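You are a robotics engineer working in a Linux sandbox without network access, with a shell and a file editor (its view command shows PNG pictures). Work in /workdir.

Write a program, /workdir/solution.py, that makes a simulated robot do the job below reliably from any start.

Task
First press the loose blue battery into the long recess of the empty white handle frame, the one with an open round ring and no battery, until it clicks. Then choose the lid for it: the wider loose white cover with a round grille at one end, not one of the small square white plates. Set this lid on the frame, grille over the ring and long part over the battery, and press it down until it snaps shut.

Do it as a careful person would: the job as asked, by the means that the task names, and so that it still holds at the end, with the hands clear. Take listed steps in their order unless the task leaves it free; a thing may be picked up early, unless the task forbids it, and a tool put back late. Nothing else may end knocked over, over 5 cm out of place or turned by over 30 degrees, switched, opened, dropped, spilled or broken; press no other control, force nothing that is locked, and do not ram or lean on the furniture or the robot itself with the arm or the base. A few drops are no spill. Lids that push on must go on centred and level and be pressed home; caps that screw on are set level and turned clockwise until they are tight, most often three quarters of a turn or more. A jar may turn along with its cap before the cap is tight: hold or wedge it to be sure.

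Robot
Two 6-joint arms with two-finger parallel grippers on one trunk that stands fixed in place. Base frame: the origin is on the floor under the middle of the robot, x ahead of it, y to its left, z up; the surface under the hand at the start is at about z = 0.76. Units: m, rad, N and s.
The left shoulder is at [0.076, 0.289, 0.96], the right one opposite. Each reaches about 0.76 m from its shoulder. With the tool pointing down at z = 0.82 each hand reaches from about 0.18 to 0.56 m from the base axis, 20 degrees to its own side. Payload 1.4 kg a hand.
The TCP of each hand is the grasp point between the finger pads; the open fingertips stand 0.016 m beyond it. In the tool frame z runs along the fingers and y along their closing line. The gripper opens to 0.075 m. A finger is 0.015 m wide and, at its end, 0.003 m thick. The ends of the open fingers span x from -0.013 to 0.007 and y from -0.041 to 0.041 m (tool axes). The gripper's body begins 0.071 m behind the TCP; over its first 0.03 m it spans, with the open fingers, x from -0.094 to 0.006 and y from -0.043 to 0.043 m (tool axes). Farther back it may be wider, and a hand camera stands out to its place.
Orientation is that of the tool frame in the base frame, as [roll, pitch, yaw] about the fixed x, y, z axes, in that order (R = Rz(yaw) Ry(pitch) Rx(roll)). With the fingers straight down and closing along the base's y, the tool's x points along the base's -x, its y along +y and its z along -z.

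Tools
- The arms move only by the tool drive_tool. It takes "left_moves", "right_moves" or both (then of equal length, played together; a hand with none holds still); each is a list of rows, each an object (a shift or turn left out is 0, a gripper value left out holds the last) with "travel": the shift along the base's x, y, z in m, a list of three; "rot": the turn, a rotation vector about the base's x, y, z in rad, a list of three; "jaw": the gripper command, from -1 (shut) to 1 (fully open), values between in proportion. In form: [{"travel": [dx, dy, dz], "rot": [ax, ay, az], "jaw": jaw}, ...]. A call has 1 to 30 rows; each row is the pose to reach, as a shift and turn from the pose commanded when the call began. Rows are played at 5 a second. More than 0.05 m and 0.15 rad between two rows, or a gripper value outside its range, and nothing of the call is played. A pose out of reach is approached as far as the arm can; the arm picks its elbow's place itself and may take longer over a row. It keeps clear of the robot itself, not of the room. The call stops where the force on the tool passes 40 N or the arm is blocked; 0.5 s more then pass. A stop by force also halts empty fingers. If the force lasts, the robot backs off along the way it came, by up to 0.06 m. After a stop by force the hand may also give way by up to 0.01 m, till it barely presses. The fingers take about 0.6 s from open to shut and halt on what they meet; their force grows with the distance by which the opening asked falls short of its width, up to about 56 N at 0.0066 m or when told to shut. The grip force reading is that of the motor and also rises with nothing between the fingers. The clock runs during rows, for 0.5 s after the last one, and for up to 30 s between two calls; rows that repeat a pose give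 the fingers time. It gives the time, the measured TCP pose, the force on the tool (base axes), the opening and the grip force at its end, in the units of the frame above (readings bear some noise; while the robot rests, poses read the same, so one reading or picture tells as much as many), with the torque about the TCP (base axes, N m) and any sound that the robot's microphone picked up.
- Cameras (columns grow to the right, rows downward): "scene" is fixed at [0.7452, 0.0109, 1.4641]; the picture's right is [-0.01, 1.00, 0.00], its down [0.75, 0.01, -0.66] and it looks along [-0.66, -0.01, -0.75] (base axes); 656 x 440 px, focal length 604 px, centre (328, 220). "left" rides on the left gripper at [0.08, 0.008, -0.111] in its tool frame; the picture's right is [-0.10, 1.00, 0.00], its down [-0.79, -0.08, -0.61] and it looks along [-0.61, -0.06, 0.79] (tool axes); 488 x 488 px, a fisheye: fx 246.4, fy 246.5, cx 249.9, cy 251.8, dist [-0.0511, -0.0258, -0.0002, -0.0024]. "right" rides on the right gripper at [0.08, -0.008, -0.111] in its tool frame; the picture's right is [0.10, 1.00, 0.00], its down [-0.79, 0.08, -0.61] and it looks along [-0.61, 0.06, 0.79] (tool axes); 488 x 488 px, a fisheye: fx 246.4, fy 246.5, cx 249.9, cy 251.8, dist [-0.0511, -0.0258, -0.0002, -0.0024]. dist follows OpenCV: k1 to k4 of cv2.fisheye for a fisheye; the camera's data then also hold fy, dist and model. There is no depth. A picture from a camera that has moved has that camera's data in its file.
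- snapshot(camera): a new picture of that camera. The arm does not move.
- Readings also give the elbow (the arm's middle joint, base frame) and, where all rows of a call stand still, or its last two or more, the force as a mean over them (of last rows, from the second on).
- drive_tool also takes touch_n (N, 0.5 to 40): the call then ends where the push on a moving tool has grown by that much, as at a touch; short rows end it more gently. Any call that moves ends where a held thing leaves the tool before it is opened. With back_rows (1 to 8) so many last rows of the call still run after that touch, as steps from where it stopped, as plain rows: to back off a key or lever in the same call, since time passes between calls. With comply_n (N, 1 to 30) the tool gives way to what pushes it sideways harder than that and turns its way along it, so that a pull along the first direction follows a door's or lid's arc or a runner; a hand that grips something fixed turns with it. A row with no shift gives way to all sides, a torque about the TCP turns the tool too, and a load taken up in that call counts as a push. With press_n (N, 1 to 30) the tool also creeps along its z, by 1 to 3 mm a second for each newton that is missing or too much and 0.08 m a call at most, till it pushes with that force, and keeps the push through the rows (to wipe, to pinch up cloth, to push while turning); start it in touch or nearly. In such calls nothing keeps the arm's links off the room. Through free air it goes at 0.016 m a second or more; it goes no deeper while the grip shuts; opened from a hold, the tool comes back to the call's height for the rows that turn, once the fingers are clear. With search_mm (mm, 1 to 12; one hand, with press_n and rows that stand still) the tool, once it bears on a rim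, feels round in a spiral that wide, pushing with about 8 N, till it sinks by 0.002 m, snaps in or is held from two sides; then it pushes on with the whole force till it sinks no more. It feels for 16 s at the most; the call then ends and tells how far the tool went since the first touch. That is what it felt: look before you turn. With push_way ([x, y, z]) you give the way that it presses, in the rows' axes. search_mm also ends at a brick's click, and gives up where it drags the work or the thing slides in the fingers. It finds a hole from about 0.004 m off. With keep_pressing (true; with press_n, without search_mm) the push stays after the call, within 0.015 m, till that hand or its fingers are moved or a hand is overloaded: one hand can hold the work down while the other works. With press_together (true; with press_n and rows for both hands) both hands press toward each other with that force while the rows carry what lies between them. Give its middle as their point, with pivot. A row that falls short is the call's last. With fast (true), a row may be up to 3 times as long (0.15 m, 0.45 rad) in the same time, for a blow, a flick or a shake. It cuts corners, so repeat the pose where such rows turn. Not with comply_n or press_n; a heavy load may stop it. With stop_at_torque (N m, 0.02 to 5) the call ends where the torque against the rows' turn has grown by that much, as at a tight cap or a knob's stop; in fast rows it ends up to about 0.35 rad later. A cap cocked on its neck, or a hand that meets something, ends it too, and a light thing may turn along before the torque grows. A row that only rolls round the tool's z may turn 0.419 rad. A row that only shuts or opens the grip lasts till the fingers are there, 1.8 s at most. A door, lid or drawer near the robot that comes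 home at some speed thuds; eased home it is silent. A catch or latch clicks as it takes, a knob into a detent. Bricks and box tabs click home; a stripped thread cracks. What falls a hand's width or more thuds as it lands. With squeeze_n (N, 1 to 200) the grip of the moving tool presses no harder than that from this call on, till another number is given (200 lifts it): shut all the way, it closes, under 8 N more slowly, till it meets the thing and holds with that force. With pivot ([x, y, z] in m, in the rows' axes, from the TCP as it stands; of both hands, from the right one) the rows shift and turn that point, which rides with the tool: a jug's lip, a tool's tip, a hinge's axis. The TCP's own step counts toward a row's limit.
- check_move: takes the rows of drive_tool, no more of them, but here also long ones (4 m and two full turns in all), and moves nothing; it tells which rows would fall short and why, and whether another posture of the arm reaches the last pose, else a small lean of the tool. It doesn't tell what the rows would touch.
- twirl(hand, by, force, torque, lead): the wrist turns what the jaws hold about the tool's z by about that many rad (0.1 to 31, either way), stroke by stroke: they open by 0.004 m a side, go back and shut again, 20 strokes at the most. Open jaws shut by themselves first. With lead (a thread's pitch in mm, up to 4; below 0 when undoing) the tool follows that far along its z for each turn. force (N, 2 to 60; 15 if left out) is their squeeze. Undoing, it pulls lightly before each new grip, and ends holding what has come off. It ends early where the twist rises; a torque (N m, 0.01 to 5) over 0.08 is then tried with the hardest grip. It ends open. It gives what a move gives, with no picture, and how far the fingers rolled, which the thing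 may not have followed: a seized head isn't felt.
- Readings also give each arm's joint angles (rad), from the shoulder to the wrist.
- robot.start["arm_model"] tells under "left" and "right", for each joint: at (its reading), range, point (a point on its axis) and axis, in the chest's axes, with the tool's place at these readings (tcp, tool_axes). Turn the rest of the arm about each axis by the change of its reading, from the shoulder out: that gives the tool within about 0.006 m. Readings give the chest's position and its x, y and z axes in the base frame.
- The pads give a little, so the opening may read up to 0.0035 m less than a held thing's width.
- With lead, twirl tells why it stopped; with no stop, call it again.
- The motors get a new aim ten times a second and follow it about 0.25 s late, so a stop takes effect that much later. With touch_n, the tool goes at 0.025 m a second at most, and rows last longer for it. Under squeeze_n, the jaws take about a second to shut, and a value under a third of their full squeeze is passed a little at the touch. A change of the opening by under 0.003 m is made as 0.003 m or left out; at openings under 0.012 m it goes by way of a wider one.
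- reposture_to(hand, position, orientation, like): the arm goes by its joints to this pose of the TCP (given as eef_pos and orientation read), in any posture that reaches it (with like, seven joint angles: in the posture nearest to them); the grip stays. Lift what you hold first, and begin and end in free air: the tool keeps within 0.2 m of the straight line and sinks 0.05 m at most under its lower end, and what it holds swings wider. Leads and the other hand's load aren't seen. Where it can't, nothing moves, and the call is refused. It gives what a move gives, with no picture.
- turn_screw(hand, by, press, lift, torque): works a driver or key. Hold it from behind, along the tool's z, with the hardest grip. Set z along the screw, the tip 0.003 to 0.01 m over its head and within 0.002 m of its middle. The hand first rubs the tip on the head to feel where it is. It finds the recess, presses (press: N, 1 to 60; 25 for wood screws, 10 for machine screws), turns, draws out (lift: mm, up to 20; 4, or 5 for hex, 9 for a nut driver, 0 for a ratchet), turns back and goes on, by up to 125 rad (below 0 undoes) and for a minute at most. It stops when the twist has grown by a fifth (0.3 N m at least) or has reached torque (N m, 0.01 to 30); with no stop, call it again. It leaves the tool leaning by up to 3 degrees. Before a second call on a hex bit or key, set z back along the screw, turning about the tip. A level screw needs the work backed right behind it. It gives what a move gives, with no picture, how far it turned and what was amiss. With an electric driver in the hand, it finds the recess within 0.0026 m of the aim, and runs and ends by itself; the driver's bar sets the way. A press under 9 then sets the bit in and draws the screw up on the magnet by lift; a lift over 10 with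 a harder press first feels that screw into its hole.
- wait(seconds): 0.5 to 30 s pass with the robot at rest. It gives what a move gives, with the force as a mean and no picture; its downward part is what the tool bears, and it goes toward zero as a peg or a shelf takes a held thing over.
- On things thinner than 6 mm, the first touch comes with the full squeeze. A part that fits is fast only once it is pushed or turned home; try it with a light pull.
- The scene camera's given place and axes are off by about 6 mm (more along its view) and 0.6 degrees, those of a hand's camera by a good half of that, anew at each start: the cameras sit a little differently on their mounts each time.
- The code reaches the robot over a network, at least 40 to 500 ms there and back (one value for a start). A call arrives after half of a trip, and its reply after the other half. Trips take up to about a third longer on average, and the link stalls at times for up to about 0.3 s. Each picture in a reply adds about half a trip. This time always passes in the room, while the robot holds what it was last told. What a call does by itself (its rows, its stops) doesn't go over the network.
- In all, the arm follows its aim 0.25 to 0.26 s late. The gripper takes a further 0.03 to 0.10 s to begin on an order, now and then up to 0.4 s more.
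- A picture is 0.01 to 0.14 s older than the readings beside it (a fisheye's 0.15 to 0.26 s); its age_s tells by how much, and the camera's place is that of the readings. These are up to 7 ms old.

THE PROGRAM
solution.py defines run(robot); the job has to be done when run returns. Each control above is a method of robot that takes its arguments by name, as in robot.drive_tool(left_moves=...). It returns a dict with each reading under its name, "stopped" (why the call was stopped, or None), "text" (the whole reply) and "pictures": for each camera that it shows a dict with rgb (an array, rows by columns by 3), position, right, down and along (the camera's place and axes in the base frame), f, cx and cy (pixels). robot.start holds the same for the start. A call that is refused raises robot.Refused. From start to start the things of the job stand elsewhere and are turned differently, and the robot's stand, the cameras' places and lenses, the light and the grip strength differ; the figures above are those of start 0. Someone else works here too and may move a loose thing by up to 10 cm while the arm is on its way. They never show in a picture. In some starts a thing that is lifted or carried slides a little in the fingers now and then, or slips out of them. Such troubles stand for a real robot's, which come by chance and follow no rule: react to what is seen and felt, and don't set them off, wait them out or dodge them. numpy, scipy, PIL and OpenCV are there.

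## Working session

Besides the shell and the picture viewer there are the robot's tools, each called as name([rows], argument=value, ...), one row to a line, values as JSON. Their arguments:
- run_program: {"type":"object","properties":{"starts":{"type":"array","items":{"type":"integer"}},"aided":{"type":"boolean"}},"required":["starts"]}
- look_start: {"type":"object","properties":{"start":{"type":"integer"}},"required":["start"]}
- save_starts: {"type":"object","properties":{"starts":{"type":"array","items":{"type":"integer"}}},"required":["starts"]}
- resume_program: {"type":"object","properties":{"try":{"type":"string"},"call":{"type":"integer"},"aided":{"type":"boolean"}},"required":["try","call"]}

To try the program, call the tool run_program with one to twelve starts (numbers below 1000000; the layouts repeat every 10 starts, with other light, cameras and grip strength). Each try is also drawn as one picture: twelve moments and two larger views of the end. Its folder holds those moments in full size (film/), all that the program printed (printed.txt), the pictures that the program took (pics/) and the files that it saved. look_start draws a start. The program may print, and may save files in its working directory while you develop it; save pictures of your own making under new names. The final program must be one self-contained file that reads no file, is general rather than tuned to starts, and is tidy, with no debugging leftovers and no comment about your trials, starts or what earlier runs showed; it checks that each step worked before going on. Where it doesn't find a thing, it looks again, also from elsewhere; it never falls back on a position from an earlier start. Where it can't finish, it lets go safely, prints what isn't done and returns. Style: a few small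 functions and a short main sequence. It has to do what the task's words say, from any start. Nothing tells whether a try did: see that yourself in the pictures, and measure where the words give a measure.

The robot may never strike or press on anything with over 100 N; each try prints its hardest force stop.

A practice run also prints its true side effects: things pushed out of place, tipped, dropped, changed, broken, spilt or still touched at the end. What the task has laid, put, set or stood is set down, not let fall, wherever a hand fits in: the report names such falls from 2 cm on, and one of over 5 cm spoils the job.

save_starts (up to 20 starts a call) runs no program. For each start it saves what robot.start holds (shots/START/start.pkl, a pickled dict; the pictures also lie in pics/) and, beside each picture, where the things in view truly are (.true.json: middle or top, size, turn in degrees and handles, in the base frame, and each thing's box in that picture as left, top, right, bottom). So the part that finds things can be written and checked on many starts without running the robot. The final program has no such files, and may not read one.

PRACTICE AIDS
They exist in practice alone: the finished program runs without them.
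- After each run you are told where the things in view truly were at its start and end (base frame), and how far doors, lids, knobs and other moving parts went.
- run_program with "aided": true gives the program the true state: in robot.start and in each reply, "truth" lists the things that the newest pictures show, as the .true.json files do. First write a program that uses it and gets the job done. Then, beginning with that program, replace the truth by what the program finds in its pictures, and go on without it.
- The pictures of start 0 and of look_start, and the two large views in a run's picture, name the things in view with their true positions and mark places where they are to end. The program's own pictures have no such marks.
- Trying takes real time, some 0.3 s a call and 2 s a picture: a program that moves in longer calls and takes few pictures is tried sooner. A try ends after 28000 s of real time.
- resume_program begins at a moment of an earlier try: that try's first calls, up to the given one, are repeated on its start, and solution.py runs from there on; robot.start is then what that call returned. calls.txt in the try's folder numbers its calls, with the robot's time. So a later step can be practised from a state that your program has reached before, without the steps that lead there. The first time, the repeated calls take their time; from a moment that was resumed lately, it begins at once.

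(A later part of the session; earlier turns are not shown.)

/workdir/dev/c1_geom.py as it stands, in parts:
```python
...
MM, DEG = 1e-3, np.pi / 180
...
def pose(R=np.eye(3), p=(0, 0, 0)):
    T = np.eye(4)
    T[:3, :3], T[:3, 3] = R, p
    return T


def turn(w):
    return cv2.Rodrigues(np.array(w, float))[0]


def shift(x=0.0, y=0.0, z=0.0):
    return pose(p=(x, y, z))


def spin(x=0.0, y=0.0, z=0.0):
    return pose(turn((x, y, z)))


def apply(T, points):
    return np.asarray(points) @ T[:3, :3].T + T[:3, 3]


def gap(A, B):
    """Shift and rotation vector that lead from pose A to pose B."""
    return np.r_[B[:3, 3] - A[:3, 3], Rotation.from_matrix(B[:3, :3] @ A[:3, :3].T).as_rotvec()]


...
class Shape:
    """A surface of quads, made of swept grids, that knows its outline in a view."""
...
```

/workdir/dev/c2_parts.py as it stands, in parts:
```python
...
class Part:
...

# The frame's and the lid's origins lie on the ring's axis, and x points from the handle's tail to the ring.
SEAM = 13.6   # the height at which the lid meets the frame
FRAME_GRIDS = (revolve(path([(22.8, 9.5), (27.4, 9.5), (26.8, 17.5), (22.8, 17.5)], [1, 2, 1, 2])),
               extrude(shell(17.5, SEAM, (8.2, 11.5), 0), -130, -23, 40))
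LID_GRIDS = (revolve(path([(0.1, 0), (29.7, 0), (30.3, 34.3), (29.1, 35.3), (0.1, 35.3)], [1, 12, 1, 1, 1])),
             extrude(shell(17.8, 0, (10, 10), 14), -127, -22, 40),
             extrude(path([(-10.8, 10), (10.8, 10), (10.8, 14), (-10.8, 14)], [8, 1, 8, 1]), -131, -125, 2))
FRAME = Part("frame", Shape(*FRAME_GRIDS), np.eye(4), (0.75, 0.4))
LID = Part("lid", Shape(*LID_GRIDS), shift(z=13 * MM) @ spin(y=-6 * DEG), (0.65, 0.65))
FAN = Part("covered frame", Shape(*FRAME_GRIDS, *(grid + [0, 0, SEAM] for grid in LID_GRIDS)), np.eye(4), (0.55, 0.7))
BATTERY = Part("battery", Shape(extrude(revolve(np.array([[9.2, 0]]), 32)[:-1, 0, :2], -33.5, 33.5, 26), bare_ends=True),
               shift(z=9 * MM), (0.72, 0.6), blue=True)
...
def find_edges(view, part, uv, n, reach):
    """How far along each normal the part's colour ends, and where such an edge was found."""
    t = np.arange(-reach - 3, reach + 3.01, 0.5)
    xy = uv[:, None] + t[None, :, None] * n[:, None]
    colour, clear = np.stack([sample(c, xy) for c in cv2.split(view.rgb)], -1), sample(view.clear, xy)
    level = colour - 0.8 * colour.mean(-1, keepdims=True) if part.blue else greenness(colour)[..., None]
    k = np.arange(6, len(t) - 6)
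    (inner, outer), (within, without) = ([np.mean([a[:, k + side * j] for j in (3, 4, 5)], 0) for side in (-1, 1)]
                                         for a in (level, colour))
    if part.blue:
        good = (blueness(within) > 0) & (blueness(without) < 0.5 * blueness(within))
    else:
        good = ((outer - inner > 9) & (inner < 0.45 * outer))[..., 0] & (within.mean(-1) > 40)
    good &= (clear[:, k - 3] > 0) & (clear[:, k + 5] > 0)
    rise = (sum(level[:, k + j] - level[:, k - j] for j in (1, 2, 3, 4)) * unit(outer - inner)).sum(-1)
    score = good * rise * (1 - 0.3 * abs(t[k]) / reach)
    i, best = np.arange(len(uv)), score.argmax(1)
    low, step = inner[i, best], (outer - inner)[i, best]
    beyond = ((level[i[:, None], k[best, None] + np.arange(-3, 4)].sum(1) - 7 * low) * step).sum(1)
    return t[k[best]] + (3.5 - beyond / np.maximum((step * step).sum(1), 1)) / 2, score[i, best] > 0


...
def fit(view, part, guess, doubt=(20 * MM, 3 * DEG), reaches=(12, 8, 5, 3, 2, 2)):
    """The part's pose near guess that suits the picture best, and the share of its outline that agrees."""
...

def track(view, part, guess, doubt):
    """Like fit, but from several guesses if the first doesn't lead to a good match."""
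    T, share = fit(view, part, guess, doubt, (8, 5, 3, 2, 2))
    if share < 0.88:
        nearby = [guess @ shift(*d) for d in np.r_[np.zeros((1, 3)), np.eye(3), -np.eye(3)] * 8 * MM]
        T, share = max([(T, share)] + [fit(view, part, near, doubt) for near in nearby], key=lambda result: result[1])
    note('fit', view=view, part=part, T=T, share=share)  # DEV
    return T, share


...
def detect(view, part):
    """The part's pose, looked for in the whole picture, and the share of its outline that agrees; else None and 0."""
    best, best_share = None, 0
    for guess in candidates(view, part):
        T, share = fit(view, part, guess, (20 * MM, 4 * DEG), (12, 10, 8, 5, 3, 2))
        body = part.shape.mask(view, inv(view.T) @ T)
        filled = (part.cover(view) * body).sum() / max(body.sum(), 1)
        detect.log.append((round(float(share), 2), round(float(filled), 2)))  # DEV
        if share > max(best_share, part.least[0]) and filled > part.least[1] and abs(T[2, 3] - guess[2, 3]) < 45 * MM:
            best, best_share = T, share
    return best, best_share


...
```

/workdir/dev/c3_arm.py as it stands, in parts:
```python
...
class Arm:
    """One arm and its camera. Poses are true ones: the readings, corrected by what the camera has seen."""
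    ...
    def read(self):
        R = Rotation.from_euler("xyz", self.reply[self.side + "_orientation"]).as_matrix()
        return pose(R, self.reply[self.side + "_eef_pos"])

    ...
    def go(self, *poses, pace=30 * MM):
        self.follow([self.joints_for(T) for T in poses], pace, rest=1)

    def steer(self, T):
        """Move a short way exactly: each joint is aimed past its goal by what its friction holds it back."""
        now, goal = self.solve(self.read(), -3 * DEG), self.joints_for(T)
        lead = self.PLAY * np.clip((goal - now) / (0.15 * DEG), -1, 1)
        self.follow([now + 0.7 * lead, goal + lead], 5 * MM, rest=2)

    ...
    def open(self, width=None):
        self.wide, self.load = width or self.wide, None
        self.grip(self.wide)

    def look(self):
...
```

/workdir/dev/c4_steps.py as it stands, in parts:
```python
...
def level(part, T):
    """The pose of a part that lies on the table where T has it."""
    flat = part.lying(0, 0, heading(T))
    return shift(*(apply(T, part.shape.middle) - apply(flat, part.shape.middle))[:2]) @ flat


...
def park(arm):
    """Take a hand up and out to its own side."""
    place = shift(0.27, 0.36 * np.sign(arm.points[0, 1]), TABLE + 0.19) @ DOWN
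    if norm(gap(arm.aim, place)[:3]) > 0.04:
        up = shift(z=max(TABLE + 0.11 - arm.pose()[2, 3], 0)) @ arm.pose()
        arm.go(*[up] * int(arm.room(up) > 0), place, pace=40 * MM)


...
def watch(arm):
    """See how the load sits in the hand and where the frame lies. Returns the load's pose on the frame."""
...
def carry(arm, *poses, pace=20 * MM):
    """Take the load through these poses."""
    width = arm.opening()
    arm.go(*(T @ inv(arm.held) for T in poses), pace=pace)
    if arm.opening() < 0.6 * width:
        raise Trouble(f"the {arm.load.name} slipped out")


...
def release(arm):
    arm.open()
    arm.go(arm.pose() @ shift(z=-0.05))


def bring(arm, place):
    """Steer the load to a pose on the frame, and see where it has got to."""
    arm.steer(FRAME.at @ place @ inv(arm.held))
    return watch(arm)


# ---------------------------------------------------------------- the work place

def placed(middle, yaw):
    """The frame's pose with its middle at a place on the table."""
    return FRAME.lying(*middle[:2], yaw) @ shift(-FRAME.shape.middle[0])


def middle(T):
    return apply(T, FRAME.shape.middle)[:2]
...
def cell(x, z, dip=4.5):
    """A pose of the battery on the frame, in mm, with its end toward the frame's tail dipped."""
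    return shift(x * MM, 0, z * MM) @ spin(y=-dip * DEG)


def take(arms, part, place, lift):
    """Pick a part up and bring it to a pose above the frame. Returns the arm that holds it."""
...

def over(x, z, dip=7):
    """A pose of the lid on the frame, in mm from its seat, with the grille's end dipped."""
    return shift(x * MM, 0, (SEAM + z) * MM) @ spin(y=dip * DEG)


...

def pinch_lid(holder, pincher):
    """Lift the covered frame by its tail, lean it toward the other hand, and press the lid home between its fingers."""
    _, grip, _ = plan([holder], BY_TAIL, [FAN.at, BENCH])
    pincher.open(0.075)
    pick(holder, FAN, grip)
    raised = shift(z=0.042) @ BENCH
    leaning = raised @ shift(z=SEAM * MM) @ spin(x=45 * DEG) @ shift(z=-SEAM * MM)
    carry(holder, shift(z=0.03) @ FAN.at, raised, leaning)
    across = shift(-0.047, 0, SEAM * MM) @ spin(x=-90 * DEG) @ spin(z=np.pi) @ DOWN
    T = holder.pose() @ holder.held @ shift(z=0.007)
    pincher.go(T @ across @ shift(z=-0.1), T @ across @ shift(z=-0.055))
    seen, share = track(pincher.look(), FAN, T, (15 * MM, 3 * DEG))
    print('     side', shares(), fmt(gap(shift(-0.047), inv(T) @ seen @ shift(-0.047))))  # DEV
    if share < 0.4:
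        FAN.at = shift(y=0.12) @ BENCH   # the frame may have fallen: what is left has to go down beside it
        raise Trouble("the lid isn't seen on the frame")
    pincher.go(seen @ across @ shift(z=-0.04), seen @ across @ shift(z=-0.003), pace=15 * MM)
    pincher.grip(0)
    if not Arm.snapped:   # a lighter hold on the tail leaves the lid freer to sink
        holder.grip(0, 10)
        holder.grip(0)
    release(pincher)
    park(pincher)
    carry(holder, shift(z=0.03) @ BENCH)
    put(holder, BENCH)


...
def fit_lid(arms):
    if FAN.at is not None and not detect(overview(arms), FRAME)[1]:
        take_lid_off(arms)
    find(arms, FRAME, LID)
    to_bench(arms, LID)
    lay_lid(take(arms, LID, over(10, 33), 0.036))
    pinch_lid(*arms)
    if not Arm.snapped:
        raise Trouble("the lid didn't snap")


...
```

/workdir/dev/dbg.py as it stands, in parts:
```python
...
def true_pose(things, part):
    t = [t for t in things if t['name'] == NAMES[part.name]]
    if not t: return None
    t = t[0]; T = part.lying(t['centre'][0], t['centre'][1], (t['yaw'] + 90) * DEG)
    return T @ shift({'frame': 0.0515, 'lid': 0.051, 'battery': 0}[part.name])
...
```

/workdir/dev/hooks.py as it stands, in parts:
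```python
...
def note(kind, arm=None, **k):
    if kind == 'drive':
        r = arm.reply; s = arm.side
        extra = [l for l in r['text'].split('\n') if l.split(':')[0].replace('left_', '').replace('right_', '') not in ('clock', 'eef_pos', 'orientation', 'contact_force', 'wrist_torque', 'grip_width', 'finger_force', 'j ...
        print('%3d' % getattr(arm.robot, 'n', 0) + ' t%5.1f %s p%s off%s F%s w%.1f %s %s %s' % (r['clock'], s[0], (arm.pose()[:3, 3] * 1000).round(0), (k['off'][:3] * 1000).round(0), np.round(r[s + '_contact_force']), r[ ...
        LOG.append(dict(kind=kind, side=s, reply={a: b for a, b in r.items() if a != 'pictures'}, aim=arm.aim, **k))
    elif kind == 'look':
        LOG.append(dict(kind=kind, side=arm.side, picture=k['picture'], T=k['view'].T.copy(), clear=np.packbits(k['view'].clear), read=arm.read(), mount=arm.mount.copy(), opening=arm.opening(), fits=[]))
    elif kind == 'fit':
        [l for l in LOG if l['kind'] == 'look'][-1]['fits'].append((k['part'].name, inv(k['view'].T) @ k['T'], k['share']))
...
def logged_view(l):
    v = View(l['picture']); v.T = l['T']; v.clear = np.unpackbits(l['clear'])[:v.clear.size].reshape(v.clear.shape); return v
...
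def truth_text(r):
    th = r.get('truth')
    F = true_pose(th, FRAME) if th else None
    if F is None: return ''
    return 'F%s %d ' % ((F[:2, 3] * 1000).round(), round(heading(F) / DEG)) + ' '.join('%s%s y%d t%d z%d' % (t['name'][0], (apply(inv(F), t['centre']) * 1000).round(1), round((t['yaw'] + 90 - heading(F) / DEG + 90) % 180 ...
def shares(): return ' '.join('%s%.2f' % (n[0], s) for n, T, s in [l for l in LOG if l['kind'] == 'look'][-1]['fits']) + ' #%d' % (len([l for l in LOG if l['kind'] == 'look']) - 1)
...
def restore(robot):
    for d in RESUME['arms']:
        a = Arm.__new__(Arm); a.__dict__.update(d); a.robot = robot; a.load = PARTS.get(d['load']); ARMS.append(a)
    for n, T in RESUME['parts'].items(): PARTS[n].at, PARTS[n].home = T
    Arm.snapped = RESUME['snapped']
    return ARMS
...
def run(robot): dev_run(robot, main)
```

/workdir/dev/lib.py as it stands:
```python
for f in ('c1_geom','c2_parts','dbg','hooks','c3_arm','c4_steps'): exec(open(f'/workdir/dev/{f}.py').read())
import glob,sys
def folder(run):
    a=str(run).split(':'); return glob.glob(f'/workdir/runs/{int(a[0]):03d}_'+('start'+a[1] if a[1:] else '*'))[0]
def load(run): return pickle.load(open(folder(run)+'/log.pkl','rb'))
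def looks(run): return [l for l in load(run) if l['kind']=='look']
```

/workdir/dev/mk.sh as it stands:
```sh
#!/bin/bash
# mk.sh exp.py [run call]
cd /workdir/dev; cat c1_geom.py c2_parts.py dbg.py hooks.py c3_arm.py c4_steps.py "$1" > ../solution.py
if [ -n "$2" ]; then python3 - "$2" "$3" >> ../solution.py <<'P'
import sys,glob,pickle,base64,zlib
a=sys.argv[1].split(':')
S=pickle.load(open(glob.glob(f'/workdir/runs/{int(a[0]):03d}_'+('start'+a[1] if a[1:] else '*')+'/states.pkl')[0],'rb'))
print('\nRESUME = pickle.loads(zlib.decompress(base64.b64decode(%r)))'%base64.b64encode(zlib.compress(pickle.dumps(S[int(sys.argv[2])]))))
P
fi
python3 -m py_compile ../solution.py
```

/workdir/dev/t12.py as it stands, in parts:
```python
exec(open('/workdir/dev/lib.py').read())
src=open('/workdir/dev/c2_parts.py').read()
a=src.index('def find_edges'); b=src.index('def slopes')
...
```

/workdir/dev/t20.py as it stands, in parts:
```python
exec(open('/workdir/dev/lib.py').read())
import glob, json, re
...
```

```bash
cd /workdir; cat > dev/t21.py <<'P'
exec(open('/workdir/dev/lib.py').read())
for d in sorted(glob.glob('/workdir/runs/05[3-9]_start*')):
  L=pickle.load(open(d+'/log.pkl','rb')); truth=None; ep=[]; eps=[]
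  for l in L:
    if l['kind']=='drive':
        truth=l['reply'].get('truth')
        if l['reply'][l['side']+'_grip_width']>0.07 and ep: eps.append(ep); ep=[]
    elif l['fits'] and l['fits'][0][0]=='lid' and len(l['fits'])>1 and l['fits'][-1][0]=='frame' and truth:
        F=true_pose(truth,FRAME); t=[t for t in truth if t['name']=='rear shell']
        if F is None or not t: continue
        ep.append((l, apply(inv(F),t[0]['centre'])*1000, t[0]['tilt']))
  for ep in eps:
    out=''; 
    for k,(l,c,tilt) in enumerate(ep):
        lid,fr=l['fits'][0][1],l['fits'][-1][1]
        rel=inv(fr)@lid
        cam=l['read']@l['mount']
        if k==0: F0=cam@fr
        rel0=inv(F0)@cam@lid
        a=apply(rel,np.array([-50.5,0,10.4])*MM)*1000-c; b=apply(rel0,np.array([-50.5,0,10.4])*MM)*1000-c
        g=gap(np.eye(4),rel)/DEG; g0=gap(np.eye(4),rel0)/DEG
        out+=' | %2.0f %2.0f %2.0f t%2.0f / %2.0f %2.0f %2.0f t%2.0f'%(*a,g[4]-tilt,*b,g0[4]-tilt)
    print(d[-11:].replace('_start',':'),out)
P
python3 dev/t21.py
```

```text
053:10  | -1 -2 -2 t 0 / -1 -2 -2 t 0 | -0 -1  0 t-0 / -1 -0 -3 t 0 | -0 -1  1 t-1 / -0 -0 -4 t-1 | -1 -1  1 t-0 /  1 -2 -4 t 1
053:10  |  1 -1 -2 t-4 /  1 -1 -2 t-4 | -2 -1  4 t-3 / -1 -4 -2 t-3 | -2 -1  7 t-2 / -1 -3 -1 t-2 |  1  2 -3 t-2 /  1 -3 -2 t-2
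053:10  | -5 -3  7 t-2 / -5 -3  7 t-2 |  1  2 -4 t-5 / -0 -1 -3 t-6 | -5 -0  2 t-4 / -2 -4  4 t-5 | -2  0  0 t-3 / -1 -3  3 t-4 | -1  0  3 t-3 / -2 -4  4 t-4
053:10  | -2 -3  2 t-3 / -2 -3  2 t-3 | -5 -1  7 t-6 / -3 -6 -0 t-6
053:10  | -4 -1  6 t-4 / -4 -1  6 t-4
053:11  | -1 -1  0 t-2 / -1 -1  0 t-2 | -1 -1 -1 t-1 / -0 -2  1 t-1 | -1 -0  1 t-1 /  0 -2  0 t-1 | -0 -0  0 t-2 /  2 -1  0 t-2
053:14  | -1 -1 -1 t-2 / -1 -1 -1 t-2 | -1  1  0 t-2 /  2 -0 -6 t-2 | -1  1  0 t-1 /  3 -2 -6 t-1 | -1 -0 -2 t-2 /  2 -3 -5 t-1
053:14  | -2 -2  2 t-3 / -2 -2  2 t-3 | -5 -0 11 t-5 / -3 -2 -0 t-6 | -1 -1  1 t-6 / -3 -1 -1 t-7
053:15  | -1 -0 -1 t-2 / -1 -0 -1 t-2 | -0 -1 -1 t-1 / -2  0 -0 t-1 | -1  0  1 t 0 / -3  1 -1 t 1 | -2 -1  1 t-0 / -2  1 -2 t 0
053:17  | -1 -2 -0 t-2 / -1 -2 -0 t-2 | -1  0  3 t-2 / -3 -1 -0 t-1 | -1  1  4 t-2 / -2 -1 -1 t-0 | -1  2  3 t-4 / -3 -0 -1 t-2
053:22  | -0 -1 -1 t-2 / -0 -1 -1 t-2 | -1 -0  0 t-2 / -1 -1 -1 t-2 | -0  0  2 t-3 /  1 -3 -1 t-2 | -0  0  1 t-3 /  1 -2 -1 t-3 | -1 -1  1 t-3 / -1 -2 -1 t-2 | -1 -1  0 t-3 / -1 -1 -1 t-2
054:10  | -1 -1 -0 t-1 / -1 -1 -0 t-1 | -1 -2 -0 t-0 / -2  0 -1 t-0 | -2 -2 -0 t-0 / -1 -1 -2 t 0 | -2 -1  1 t-1 /  1 -3 -3 t 1
054:11  | -1  0 -1 t-0 / -1  0 -1 t-0 | -0  0 -0 t 0 / -0 -0 -1 t-0 | -1  1 -0 t-1 /  1  0 -2 t-0 | -1  1  1 t-1 /  1  0 -1 t-0
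054:14  | -2 -1 -1 t-1 / -2 -1 -1 t-1 | -1 -1 -0 t-1 /  2 -2 -6 t-1 | -1 -1  0 t-1 /  3 -4 -6 t-1 | -1 -0  2 t-1 /  1 -4 -6 t-0
054:15  | -2 -1  0 t-1 / -2 -1  0 t-1 | -2 -2  1 t-1 / -2 -3 -0 t-0 | -1 -1  3 t-1 / -2 -1 -1 t 0 | -2 -1  3 t-1 / -2 -2 -1 t 1 | -1 -0  2 t-1 / -1 -2  0 t-0 | -1 -1  3 t-1 / -1 -2 -1 t 0
055:12  |  0 -1 -3 t-1 /  0 -1 -3 t-1 | -1 -2 -0 t-1 / -0 -1 -2 t-0 | -3 -0  2 t-1 /  1 -2 -1 t 0 | -1  1  5 t-2 /  1 -2 -2 t-1 | -1  2  5 t-3 /  0 -1 -2 t-1 | -1  2  5 t-3 /  0 -2 -2 t-1
055:12  | -1 -2 -2 t-1 / -1 -2 -2 t-1 | -1 -1  1 t-2 / -1 -1 -1 t-1 | -1  0  2 t-2 /  2 -3 -2 t-1 | -1  0  3 t-3 /  1 -3 -2 t-1 | -1  2  4 t-3 /  1 -2 -2 t-1 | -1  2  5 t-4 /  0 -2 -2 t-2
055:12  | -0 -1 -2 t-1 / -0 -1 -2 t-1 | -1 -0  0 t-1 / -1  0 -2 t-1 | -1  0  3 t-3 /  0 -1 -2 t-1 | -1  1  4 t-3 /  0 -1 -2 t-1 | -1  2  4 t-4 / -0 -1 -1 t-2 | -1  2  4 t-3 / -0 -0 -2 t-1
055:12  | -1 -1 -1 t-1 / -1 -1 -1 t-1 | -2  0  0 t-2 / -1  1 -1 t-1 | -1  2  4 t-3 / -0 -0 -2 t-2 | -1  1  3 t-3 / -0 -1 -2 t-1 | -1  2  4 t-2 / -1 -1 -1 t-1
055:16  |  0 -2 -3 t 2 /  0 -2 -3 t 2 |  0 -0 -1 t 0 /  1 -0 -2 t 1 | -0 -1 -3 t 0 /  0 -1 -4 t 1 | -1 -1 -2 t 1 /  1 -1 -4 t 2
055:16  |  2 -3 -3 t 2 /  2 -3 -3 t 2 | -1 -3 -2 t 1 / -1 -2 -2 t 2 |  0 -0 -0 t 1 /  1 -2 -2 t 2 | -1  1  1 t-2 /  1  0 -1 t-0 | -0  1  0 t-2 /  2 -1 -2 t-0 | -2 -3 -2 t 0 / -0 -2 -3 t 2
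055:18  |  1  0 -2 t 0 /  1  0 -2 t 0 | -1 -1 -2 t 0 / -3 -1 -3 t 0 |  0  0  0 t 0 / -1 -2 -3 t 0 | -1 -1 -1 t-1 / -1 -4 -3 t-0
055:18  |  1 -1 -1 t 0 /  1 -1 -1 t 0 | -1 -1 -0 t-1 / -2 -3 -3 t-1 | -1  1  2 t-1 / -1 -4 -3 t 0 | -2  1  2 t-3 / -2 -4 -2 t-1 | -1  3  5 t-4 / -2 -4 -1 t-1
055:18  | -1 -0 -2 t 1 / -1 -0 -2 t 1 | -0 -1 -2 t-0 / -2 -2 -4 t-0 | -1 -1 -2 t-0 / -2 -2 -4 t-0 | -2 -1 -0 t-1 / -1 -4 -3 t-0
055:19  | -0 -2 -3 t 1 / -0 -2 -3 t 1 | -1 -1 -1 t 1 / -0 -2 -2 t 1 | -1 -3 -0 t-0 /  0 -4 -3 t 1 | -0  1  6 t-1 / -2 -1 -2 t-0
055:19  | -1 -4 -4 t 2 / -1 -4 -4 t 2 |  0 -2 -1 t 1 /  1 -4 -2 t 1 | -0 -1 -2 t-0 /  1 -3 -3 t 0 | -2 -1 -1 t 0 /  1 -2 -2 t 1
055:23  | 14 -18  5 t-1 / 14 -18  5 t-1
055:23  |  1  3  1 t-1 /  1  3  1 t-1 | -0 -1 -1 t-1 /  2  1 -2 t-1 |  0 -1  0 t-1 /  1  1 -1 t 0 | -0 -2  0 t-1 /  0  0 -2 t 1 | -1  0  3 t-3 /  1  1 -1 t 0
055:27  | -1 -2 -2 t 0 / -1 -2 -2 t 0 | -1 -1 -1 t-1 / -3 -1 -2 t-0 | -2 -0  1 t-1 / -4 -1 -2 t 0 | -3  0  3 t-1 / -4 -2 -3 t 0
```

```bash
cd /workdir; cat > dev/e33.py <<'P'


def main(robot):
    arms = restore(robot); arm = [a for a in arms if a.load][0]
    arm.steer(FRAME.at @ over(9, 4) @ inv(arm.held))
    zigzag = [shift(y=4 * MM * (-1) ** i) @ over(8 - 1.8 * i, -1) for i in range(16)]
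    for i in range(0, 16, 2):
        carry(arm, *(FRAME.at @ place for place in zigzag[i:i + 2]), pace=4 * MM)
    for place in over(-16, -2, 3), over(-12, -2, 0):
        carry(arm, FRAME.at @ place, pace=4 * MM)
    release(arm)
P
bash dev/mk.sh e33.py 55:12 106; grep -n "^10[3-8]" runs/055_start12/calls.txt | cut -c1-150
```

```text
103:103 156.3 s drive_tool
104:104 156.4 s snapshot
105:105 158.1 s drive_tool
106:106 158.2 s snapshot
107:107 160.1 s drive_tool
108:108 163.1 s drive_tool
```

resume_program(try="055_start12", call=106, aided=true)

```text
start 12: the program ran to its end; ended at 181 s after 14 calls; force stops 0; side effects: none; picture: runs/056_start12/film.png
truly, at the start (base frame, m): handle frame middle [0.217, -0.07, 0.771], turned 9.0 degrees; battery cell middle [0.335, 0.22, 0.769], turned 90.0 degrees; rear shell middle [0.387, -0.15, 0.779], turned 90.0 degrees; screw tray middle [0.619, 0.078, 0.773], turned 94.0 degrees; screw tray middle [0.638, 0.165, 0.773], turned 96.0 degrees; fan rotor middle [0.588, -0.372, 0.793], turned to 0.0 degrees (shut 0.0, open 360.0); motor housing middle [0.588, -0.372, 0.773], turned -135.0 degrees; driver bit middle [0.623, 0.365, 0.778], turned to 0.0 degrees (shut 0.0, open 360.0)
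truly, at the end (base frame, m): handle frame middle [0.357, -0.014, 0.771], turned 88.0 degrees; rear shell middle [0.355, -0.012, 0.787], turned 91.0 degrees; battery cell middle [0.391, -0.015, 0.771], turned 86.0 degrees; vane wheel middle [0.438, 0.52, 0.783], turned to 0.0 degrees (shut 0.0, open 360.0); screw tray middle [0.619, 0.078, 0.773], turned 94.0 degrees; air speed tester middle [0.497, 0.558, 0.778], turned 90.0 degrees; screw tray middle [0.638, 0.165, 0.773], turned 96.0 degrees; driver bit middle [0.623, 0.365, 0.778], turned to 0.0 degrees (shut 0.0, open 360.0); cell charger plug middle [0.438, 0.71, 0.83], turned 90.0 degrees; motor housing middle [0.745, -0.073, 0.773], turned 142.0 degrees
truly, parts that move: fan rotor turns from 0 (shut) to 360 (open) degrees: 0 at the start, 0 to 0 on the way, 0 at the end; driver bit turns from 0 (shut) to 360 (open) degrees: 0 at the start, 0 to 0 on the way, 0 at the end; vane wheel turns from 0 (shut) to 360 (open) degrees: 0 at the start, 0 to 0 on the way, 0 at the end; fan rotor turns from 0 (shut) to 360 (open) degrees: 0 at the start, 0 to 0 on the way, 0 at the end; fan rotor turns from 0 (shut) to 360 (open) degrees: 0 at the start, 0 to 0 on the way, 0 at the end
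```

```bash
cd /workdir; sed 's/ b\[.*//' runs/056_start12/out.txt | cut -c1-130
```

```text
107 t160.0 r p[283. -15. 815.] off[-0.  1.  8.] F[-2. -3.  4.] w59.1   F[300. -15.] -178 r[-38.6  -2.5  34. ] y-2 t10 z-5
108 t161.8 r p[284. -15. 815.] off[-1. -3.  9.] F[-3. -5.  5.] w59.1   F[300. -15.] -178 r[-39.6  -3.4  34. ] y-2 t10 z-5
109 t163.8 r p[286. -15. 815.] off[-4. -4.  9.] F[-4. -4.  5.] w59.1   F[300. -14.] -179 r[-39.6  -3.2  33. ] y0 t9 z-5
110 t165.9 r p[287. -16. 815.] off[-6. -5.  9.] F[-4. -3.  3.] w59.1   F[300. -14.] -179 r[-40.6  -3.2  32. ] y0 t9 z-4
111 t167.9 r p[288. -16. 815.] off[-9. -5.  9.] F[-4. -5.  4.] w59.1   F[300. -14.] -179 r[-41.5  -2.2  31. ] y0 t8 z-4
112 t169.9 r p[289. -17. 815.] off[-11.  -6.   9.] F[-5. -4.  4.] w58.9   F[300. -14.] -179 r[-41.5  -2.2  31. ] y0 t7 z-4
113 t171.9 r p[290. -17. 815.] off[-14.  -6.   9.] F[-5. -4.  5.] w58.9   F[301. -15.] -178 r[-41.6  -2.3  30. ] y-1 t7 z-3
114 t173.9 r p[291. -16. 815.] off[-16.  -6.   9.] F[-6. -5.  5.] w58.9   F[301. -14.] -178 r[-42.5  -1.3  30. ] y-1 t6 z-3
115 t175.9 r p[293. -16. 815.] off[-18.  -6.   9.] F[-5. -4.  5.] w58.9   F[302. -14.] -178 r[-43.5  -1.3  29. ] y-1 t6 z-3
116 t177.1 r p[301. -18. 815.] off[-10.  -4.   9.] F[-3. -2.  6.] w58.9   F[304. -14.] 180 r[-48.5  -1.   28. ] y0 t4 z-2
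117 t178.1 r p[303. -16. 816.] off[-5. -1. 11.] F[-4. -3.  4.] w59.1   F[305. -12.] 178 r[-50.4  -3.   28. ] y3 t3 z-1
118 t179.9 r p[308. -13. 813.] off[-1.  1.  8.] F[-3. -2.  4.] w74.8   F[306. -12.] 178 r[-49.4  -2.9  28. ] y2 t3 z-1
119 t181.1 r p[307. -15. 858.] off[-1. -2. -5.] F[-2. -0. -1.] w75.1   F[306. -12.] 178 r[-49.4  -1.9  27. ] y3 t3 z-2
```

```bash
cd /workdir; cat > dev/e34.py <<'P'


def main(robot):
    arms = restore(robot); arm = [a for a in arms if a.load][0]
    D = 18
    bring(arm, over(10, 27, D))
    for _ in range(3):
        off = gap(over(10, 21, D), bring(arm, over(10, 21, D)))
        if abs(off[0]) < 2.5 * MM and abs(off[1]) < 2 * MM:
            break
    bring(arm, over(10, 13, D))
    for place in over(10, 6, D), over(0, 6, D), over(-7, 6, D):
        arm.steer(FRAME.at @ place @ inv(arm.held))
    for place in over(-7, 2, 12), over(-7, -1, 6), over(-7, -4, 0):
        arm.steer(FRAME.at @ place @ inv(arm.held))
    release(arm)
P
for s in 12 16 18 19; do grep -n -B2 -m2 "rel \[" runs/055_start$s/out.txt | cut -c1-60 | tail -0; awk '/^ *[0-9]+ t/{n=$1} /see frame l/{print FILENAME, n+1; exit}' runs/055_start$s/out.txt; done
bash dev/mk.sh e34.py 55:12 96
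```

```text
runs/055_start12/out.txt 96
runs/055_start16/out.txt 70
runs/055_start18/out.txt 74
runs/055_start19/out.txt 75
```

resume_program(try="055_start12", call=96, aided=true)

```text
start 12: the program ran to its end; ended at 169 s after 15 calls; force stops 0; side effects: none; picture: runs/057_start12/film.png
truly, at the start (base frame, m): handle frame middle [0.217, -0.07, 0.771], turned 9.0 degrees; battery cell middle [0.335, 0.22, 0.769], turned 90.0 degrees; rear shell middle [0.387, -0.15, 0.779], turned 90.0 degrees; screw tray middle [0.619, 0.078, 0.773], turned 94.0 degrees; screw tray middle [0.638, 0.165, 0.773], turned 96.0 degrees; fan rotor middle [0.588, -0.372, 0.793], turned to 0.0 degrees (shut 0.0, open 360.0); motor housing middle [0.588, -0.372, 0.773], turned -135.0 degrees; driver bit middle [0.623, 0.365, 0.778], turned to 0.0 degrees (shut 0.0, open 360.0)
truly, at the end (base frame, m): handle frame middle [0.358, -0.013, 0.771], turned 93.0 degrees; rear shell middle [0.357, -0.015, 0.787], turned 91.0 degrees; battery cell middle [0.393, -0.011, 0.771], turned 91.0 degrees; vane wheel middle [0.438, 0.52, 0.783], turned to 0.0 degrees (shut 0.0, open 360.0); screw tray middle [0.619, 0.078, 0.773], turned 94.0 degrees; air speed tester middle [0.497, 0.558, 0.778], turned 90.0 degrees; screw tray middle [0.638, 0.165, 0.773], turned 96.0 degrees; driver bit middle [0.623, 0.365, 0.778], turned to 0.0 degrees (shut 0.0, open 360.0); cell charger plug middle [0.438, 0.71, 0.83], turned 90.0 degrees; motor housing middle [0.745, -0.073, 0.773], turned 142.0 degrees
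truly, parts that move: fan rotor turns from 0 (shut) to 360 (open) degrees: 0 at the start, 0 to 0 on the way, 0 at the end; driver bit turns from 0 (shut) to 360 (open) degrees: 0 at the start, 0 to 0 on the way, 0 at the end; vane wheel turns from 0 (shut) to 360 (open) degrees: 0 at the start, 0 to 0 on the way, 0 at the end; fan rotor turns from 0 (shut) to 360 (open) degrees: 0 at the start, 0 to 0 on the way, 0 at the end; fan rotor turns from 0 (shut) to 360 (open) degrees: 0 at the start, 0 to 0 on the way, 0 at the end
```

```bash
cd /workdir; sed 's/ b\[.*//; s/ hand \[.*//' runs/057_start12/out.txt | cut -c1-130
```

```text
 97 t150.7 r p[276. -18. 832.] off[-1. -1. -4.] F[ 3.  3. -1.] w59.1   F[300. -15.] -178 r[-34.4   2.4  68. ] y-2 t18 z20
     see frame l0.82 f0.88 #0 fix [   0.2   -0.1   -4.6 mm |  -0.4  -1.1  -0.0 deg] moved [-0.9  1.1] -0.3
     rel [   8.8   -1.0   42.5 mm |  -0.4  17.9  -1.1 deg]
 99 t153.0 r p[275. -20. 828.] off[1. 2. 4.] F[ 0. -1.  1.] w59.1   F[300. -15.] -178 r[-32.4   2.3  60. ] y-1 t18 z12
     see frame l0.85 f0.92 #1 fix [   0.1   -0.0   -1.8 mm |  -0.2  -0.5  -0.0 deg] moved [0.2 0.2] 0.0
     rel [  11.1    0.8   36.2 mm |   1.2  17.4  -0.4 deg]
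101 t155.2 r p[276. -21. 820.] off[1. 2. 5.] F[ 1. -0.  1.] w59.1   F[300. -15.] -178 r[-32.4   2.3  50. ] y0 t18 z2
     see frame l0.83 f0.94 #2 fix [   0.1   -0.1   -2.3 mm |  -0.5  -0.9  -0.0 deg] moved [1.1 0.5] -0.5
     rel [  11.4    1.8   28.6 mm |  -0.1  16.8   0.3 deg]
103 t157.4 r p[277. -19. 813.] off[1. 3. 5.] F[ 0. -0.  2.] w59.1   F[300. -15.] -178 r[-33.4   1.4  41. ] y-1 t19 z-8
104 t159.2 r p[286. -21. 812.] off[-2.  0.  2.] F[-2. -3.  1.] w59.1   F[300. -16.] -178 r[-41.5   0.7  41. ] y-1 t19 z-9
105 t160.8 r p[292. -20. 812.] off[-3. -0.  1.] F[-3. -4.  1.] w59.1   F[303. -17.] -177 r[-43.5   0.6  40. ] y-2 t19 z-9
106 t162.4 r p[296. -20. 813.] off[-2. -1.  6.] F[-2. -3.  2.] w59.1   F[305. -17.] -177 r[-45.5   0.7  35. ] y-2 t13 z-6
107 t164.0 r p[300. -20. 813.] off[-1. -0.  9.] F[-3. -3.  4.] w59.1   F[305. -17.] -177 r[-48.5   0.8  31. ] y-2 t8 z-4
108 t166.0 r p[305. -19. 816.] off[-1.  0. 14.] F[-5. -3.  6.] w59.1   F[307. -16.] -177 r[-49.4   1.9  28. ] y-2 t2 z0
109 t167.8 r p[306. -19. 813.] off[ 1.  1. 11.] F[-3. -3.  4.] w74.8   F[307. -16.] -177 r[-50.4   1.9  28. ] y-2 t3 z-1
110 t169.1 r p[306. -23. 857.] off[-2. -3. -5.] F[-0.  0. -1.] w75.1   F[307. -16.] -177 r[-50.4   1.9  27. ] y-2 t3 z-2
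```

```bash
cd /workdir; cat dev/show.py; cat dev/t19.py; grep -h "side c" runs/05[45]*/out.txt
```

```text
exec(open('/workdir/dev/lib.py').read())
Ls=looks(sys.argv[1]); idx=[int(a) for a in sys.argv[2].split(',')]; k=float(sys.argv[3]) if len(sys.argv)>3 else 2
box=[int(a) for a in sys.argv[4].split(',')] if len(sys.argv)>4 else [84,20,404,320]
ims=[]
for i in idx:
    l=Ls[i]; v=logged_view(l); im=draw(v,[(PARTS[n],v.T@T) for n,T,s in l['fits'][-3:]],k=k)[int(box[1]*k):int(box[3]*k),int(box[0]*k):int(box[2]*k)].copy()
    cv2.putText(im,str(i%len(Ls))+' '+' '.join('%s %.2f'%(n[0],s) for n,T,s in l['fits']),(5,20),0,0.6,(255,255,255)); ims.append(im)
montage(ims,min(len(ims),max(1,1950//ims[0].shape[1])),'/workdir/pics/m0.png'); print(len(Ls))
exec(open('/workdir/dev/lib.py').read())
ims=[]
for a in sys.argv[1:]:
    run,i=a.split('/'); l=looks(run)[int(i)]; v=logged_view(l); im=draw(v,[(PARTS[n],v.T@T) for n,T,s in l['fits'][-3:]],k=1.5)[:480,130:610].copy()
    cv2.putText(im,a+' '+' '.join('%s %.2f'%(n[0],s) for n,T,s in l['fits']),(5,20),0,0.6,(255,255,255)); ims.append(im)
montage(ims,4,'pics/m0.png')
     side c0.86 #30 [  -0.5  -10.3    2.9 mm |   1.0  -0.9   4.1 deg]
     side c0.81 #32 [  -0.1  -15.8   14.5 mm |   7.3  -1.4   3.1 deg]
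     side c0.68 #29 [   4.7    2.4  -11.3 mm |  -5.1   3.0  -6.0 deg]
     side c0.60 #28 [   4.1    9.2    5.7 mm |  -0.4  -1.7   0.7 deg]
     side c0.57 #33 [   9.4   20.9   -0.6 mm |   5.0   1.4   0.6 deg]
     side c0.56 #49 [   9.7   22.0    0.4 mm |  -4.0   1.6   1.5 deg]
     side c0.54 #65 [  11.2   21.3   -0.1 mm |  -3.3   2.2   0.6 deg]
     side c0.58 #80 [  13.5   19.5    0.2 mm |  -3.6   2.5   0.7 deg]
     side c0.59 #26 [  11.1    8.3   -2.2 mm |  -2.9  -0.1   2.7 deg]
     side c0.58 #42 [  12.0    9.7   -1.2 mm |  -4.4  -0.7   2.5 deg]
     side c0.62 #28 [   7.2   21.6  -14.0 mm |  -3.1  -2.3  -8.4 deg]
     side c0.56 #43 [   5.7   16.6   -8.1 mm |   2.3  -5.0   0.0 deg]
     side c0.68 #57 [   5.0    1.7  -13.0 mm |  -2.0  -3.9   3.6 deg]
     side c0.45 #27 [  11.1   35.6   -4.7 mm |  -3.5   6.1  -2.4 deg]
     side c0.73 #41 [  -0.1    5.4   -5.9 mm |  -0.7   1.5   3.2 deg]
     side c0.68 #28 [   4.8    9.7   14.5 mm |   3.0  -0.8   2.8 deg]
     side c0.67 #28 [  10.3    8.9    3.2 mm |   0.9  -2.2  -3.0 deg]
```

```bash
cd /workdir; python3 dev/t19.py 55:19/27 55:19/41 55:12/33 55:18/28 55:16/26 55:23/28 54:10/30 55:27/28
```

```text
(no output)
```

View /workdir/pics/m0.png

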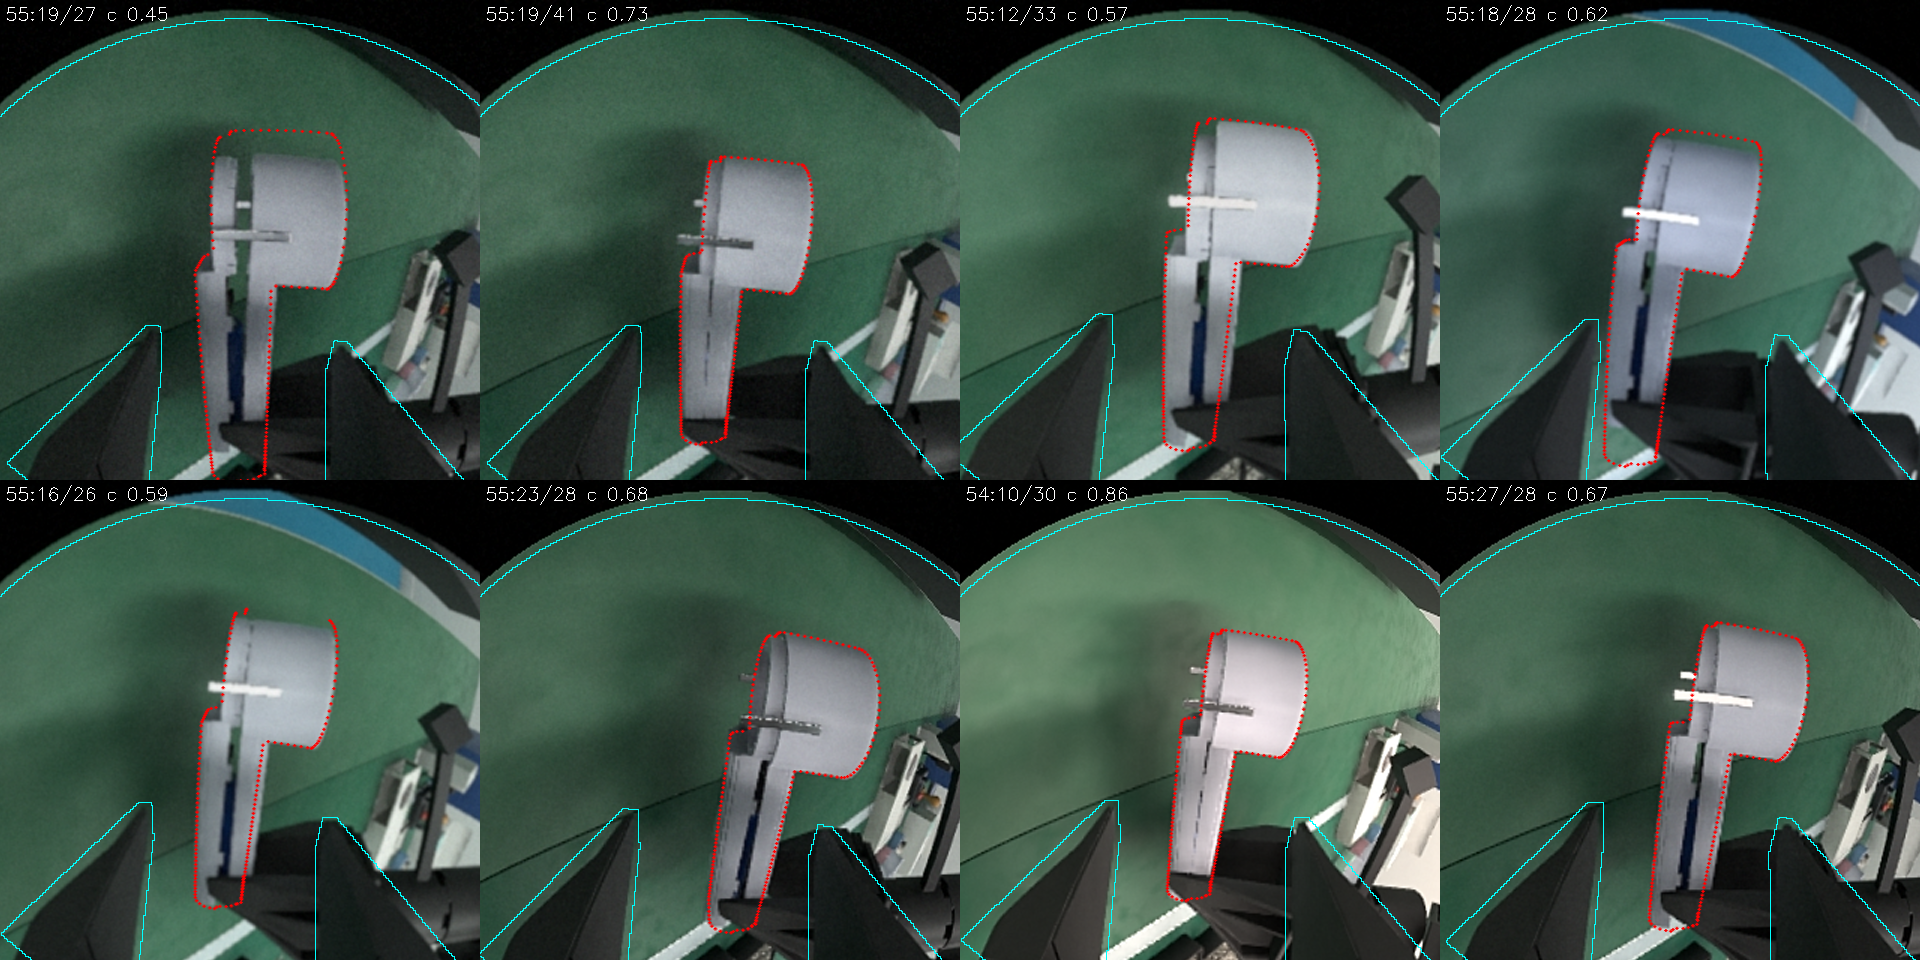

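```bash
cd /workdir; cat > dev/t22.py <<'P'
exec(open('/workdir/dev/lib.py').read())
import re
note=lambda *a,**k:None
def ajar(g): return Part("covered frame", Shape(*FRAME_GRIDS, *(grid + [0, 0, SEAM+g] for grid in LID_GRIDS)), np.eye(4), (0.55, 0.7))
A=[ajar(g) for g in (0,3,6,9)]
ims=[]
for d in sorted(glob.glob('/workdir/runs/05[45]_start*')):
  Ls=[l for l in pickle.load(open(d+'/log.pkl','rb')) if l['kind']=='look']
  for m in re.finditer(r'side c\S+ #(\d+) \[(.*) mm \|(.*) deg',open(d+'/out.txt').read()):
    l=Ls[int(m.group(1))]; v=logged_view(l); seen=v.T@l['fits'][0][1]
    g=np.array(m.group(2).split(),float)*MM; w=np.array(m.group(3).split(),float)*DEG
    X=pose(turn(w),g+[-0.047,0,0])@shift(0.047); T=seen@inv(X)
    rel=lambda S:(gap(shift(-0.047),inv(T)@S@shift(-0.047))[:3]*1000).round().astype(int)
    out='%s/%s'%(d[-11:],m.group(1))
    for P in A:
        S,sh=track(v,P,T,(15*MM,3*DEG)); out+=' %.2f%s'%(sh,rel(S))
    S,sh=track(v,LID,T@shift(z=0.016),(15*MM,3*DEG)); out+=' | L %.2f%s'%(sh,rel(S@shift(z=-0.016)))
    print(out)
P
python3 dev/t22.py
```

```text
054_start10/30 0.86[ -1 -10   3] 0.73[ -2 -13   3] 0.46[ -6 -21   3] 0.40[ -9 -28   3] | L 0.54[ 3  5 -3]
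054_start11/32 0.81[  0 -16  15] 0.86[  0 -19  13] 0.68[ -1 -21  12] 0.53[ -3 -27  12] | L 0.48[ 3 -2 10]
054_start14/29 0.69[  5   2 -11] 0.85[  5  -9 -13] 0.70[  1 -18 -15] 0.38[  5  -8 -14] | L 0.59[  5  -3 -13]
054_start15/28 0.60[4 9 6] 0.77[2 4 6] 0.58[-1 -7  6] 0.44[ -3 -17   6] | L 0.49[ 3 16  4]
055_start12/33 0.57[ 9 21 -1] 0.78[ 9 18  0] 0.57[ 7  9 -1] 0.54[ 3 -1 -2] | L 0.59[ 9 14  2]
055_start12/49 0.56[10 22  0] 0.74[10 17  0] 0.58[ 9  8 -1] 0.46[ 2  0 -3] | L 0.61[10 15  1]
055_start12/65 0.54[11 21  0] 0.74[12 16 -1] 0.58[10  5 -2] 0.47[ 6 -3 -3] | L 0.62[11 11  1]
055_start12/80 0.58[13 20  0] 0.67[14 14  0] 0.62[14  7 -1] 0.54[10 -3 -3] | L 0.64[14 11  1]
055_start16/26 0.59[11  8 -2] 0.72[ 7  3 -2] 0.71[ 5 -5 -3] 0.58[  1 -16  -5] | L 0.63[ 6 -1  0]
055_start16/42 0.58[12 10 -1] 0.77[ 8  6 -2] 0.74[ 5 -4 -3] 0.52[  2 -14  -5] | L 0.61[ 6 -2  0]
055_start18/28 0.62[  7  22 -14] 0.80[  4   9 -16] 0.76[  2  -2 -18] 0.47[ -1  -8 -19] | L 0.62[  2   3 -15]
055_start18/43 0.56[ 6 17 -8] 0.68[ 4 11 -8] 0.58[ 2  0 -9] 0.46[ -2 -10 -10] | L 0.58[ 4  8 -7]
055_start18/57 0.69[  5   4 -13] 0.65[  3  -4 -13] 0.41[ -1 -11 -14] 0.31[ -4 -17 -15] | L 0.44[  9  15 -17]
055_start19/27 0.45[11 36 -5] 0.67[ 8 27 -6] 0.61[ 4 18 -7] 0.70[ 1  6 -8] | L 0.84[ 2  7 -2]
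055_start19/41 0.74[ 0  6 -6] 0.63[-1  1 -6] 0.35[-4 -7 -6] 0.24[ -7 -17  -7] | L 0.44[ 0  9 -9]
055_start23/28 0.68[ 5 10 14] 0.73[ 5  7 13] 0.55[ 3  2 13] 0.43[ 0 -4 14] | L 0.42[11 16  4]
055_start27/28 0.67[10  9  3] 0.83[10  6  3] 0.67[ 7 -7  3] 0.48[  4 -18   3] | L 0.52[10 13  2]
```

```bash
cd /workdir; python3 - <<'P'
p='dev/c4_steps.py'; s=open(p).read()
a=s.index('def over('); b=s.index('def pinch_lid')
s=s[:a]+'''def over(x, z, dip=18):
    """A pose of the lid on the frame, in mm from its seat, with the grille's end dipped."""
    return shift(x * MM, 0, (SEAM + z) * MM) @ spin(y=dip * DEG)


def lay_lid(arm):
    """Lower the lid, grille first, beyond the ring, draw it back till its rim hooks the ring, level it and let go."""
    bring(arm, over(10, 27))
    line_up(arm, over(10, 21))
    bring(arm, over(10, 13))
    for place in over(10, 6), over(0, 6), over(-7, 6), over(-7, 2, 12), over(-7, -1, 6), over(-7, -3, 0):
        arm.steer(FRAME.at @ place @ inv(arm.held))
    FAN.at = FRAME.at
    release(arm)
    park(arm)


'''+s[b:]
s=s.replace('''    for _ in range(3):
        off = gap(cell(-82, 28), bring(arm, cell(-82, 28)))
        if abs(off[0]) < 2.5 * MM and abs(off[1]) < 2 * MM:
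            break
''','''    line_up(arm, cell(-82, 28))
''')
s=s.replace('''    return watch(arm)


# ---------------------------------------------------------------- the work place''','''    return watch(arm)


def line_up(arm, place):
    for _ in range(3):
        off = gap(place, bring(arm, place))
        if abs(off[0]) < 2.5 * MM and abs(off[1]) < 2 * MM:
            return


# ---------------------------------------------------------------- the work place''')
s=s.replace('''    seen, share = track(pincher.look(), FAN, T, (15 * MM, 3 * DEG))
''','''    view = pincher.look()
    seen, share = best(track(view, covered(gape), T, (15 * MM, 3 * DEG)) for gape in (0, 3, 6, 9))
''').replace("if share < 0.4:","if share < 0.5:")
s=s.replace("lay_lid(take(arms, LID, over(10, 33), 0.036))","lay_lid(take(arms, LID, over(10, 35), 0.036))")
open(p,'w').write(s)
p='dev/c2_parts.py'; s=open(p).read()
s=s.replace('''FAN = Part("covered frame", Shape(*FRAME_GRIDS, *(grid + [0, 0, SEAM] for grid in LID_GRIDS)), np.eye(4), (0.55, 0.7))
''','''FAN = covered(0)
''')
s=s.replace('''# The frame's and the lid's origins''','''def covered(gape):
    """The frame with the lid on it, so many mm above its seat."""
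    shape = Shape(*FRAME_GRIDS, *(grid + [0, 0, SEAM + gape] for grid in LID_GRIDS))
    return Part("covered frame", shape, np.eye(4), (0.55, 0.7))


# The frame's and the lid's origins''')
s=s.replace('''def track(view''','''def best(fits):
    return max(fits, key=lambda result: result[1])


def track(view''')
s=s.replace("T, share = max([(T, share)] + [fit(view, part, near, doubt) for near in nearby], key=lambda result: result[1])","T, share = best([(T, share)] + [fit(view, part, near, doubt) for near in nearby])")
s=s.replace("    best, best_share = None, 0\n","    found = [(None, 0)]\n")
s=s.replace('''        if share > max(best_share, part.least[0]) and filled > part.least[1] and abs(T[2, 3] - guess[2, 3]) < 45 * MM:
            best, best_share = T, share
    return best, best_share''','''        if share > part.least[0] and filled > part.least[1] and abs(T[2, 3] - guess[2, 3]) < 45 * MM:
            found.append((T, share))
    return best(found)''')
s=s.replace('''    i, best = np.arange(len(uv)), score.argmax(1)
    low, step = inner[i, best], (outer - inner)[i, best]
    beyond = ((level[i[:, None], k[best, None] + np.arange(-3, 4)].sum(1) - 7 * low) * step).sum(1)
    return t[k[best]] + (3.5 - beyond / np.maximum((step * step).sum(1), 1)) / 2, score[i, best] > 0''','''    i, peak = np.arange(len(uv)), score.argmax(1)
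    low, step = inner[i, peak], (outer - inner)[i, peak]
    beyond = ((level[i[:, None], k[peak, None] + np.arange(-3, 4)].sum(1) - 7 * low) * step).sum(1)
    return t[k[peak]] + (3.5 - beyond / np.maximum((step * step).sum(1), 1)) / 2, score[i, peak] > 0''')
open(p,'w').write(s)
P
cat > dev/e35.py <<'P'


def main(robot):
    arms = restore(robot); arm = [a for a in arms if a.load][0]
    lay_lid(arm); pinch_lid(*arms); print('SNAPPED', Arm.snapped)
P
cat > dev/o.sh <<'P'
#!/bin/bash
# o.sh run[:start] [from [to]] : the log in short
r=${1%%:*}; s=${1#*:}; [ "$s" = "$1" ] && s='*'
cat /workdir/runs/$(printf %03d $r)_start$s/out.txt | awk -v a=${2:-0} -v b=${3:-9999} '/^ *[0-9]+ t/{n=$1} n>=a && n<=b' | sed 's/ t *[0-9.]* / /; s/ hand \[.*//; s/ \+/ /g; s/\[ /[/g; s/\. / /g; s/\.\]/]/g; s/ \]/]/g' | { if [ -n "$B" ]; then cat; else sed 's/ b\[[^r]*/ /'; fi; } | cut -c1-${W:-140}
P
chmod +x dev/o.sh; bash dev/mk.sh e35.py 55:16 70
```

```text
(no output)
```

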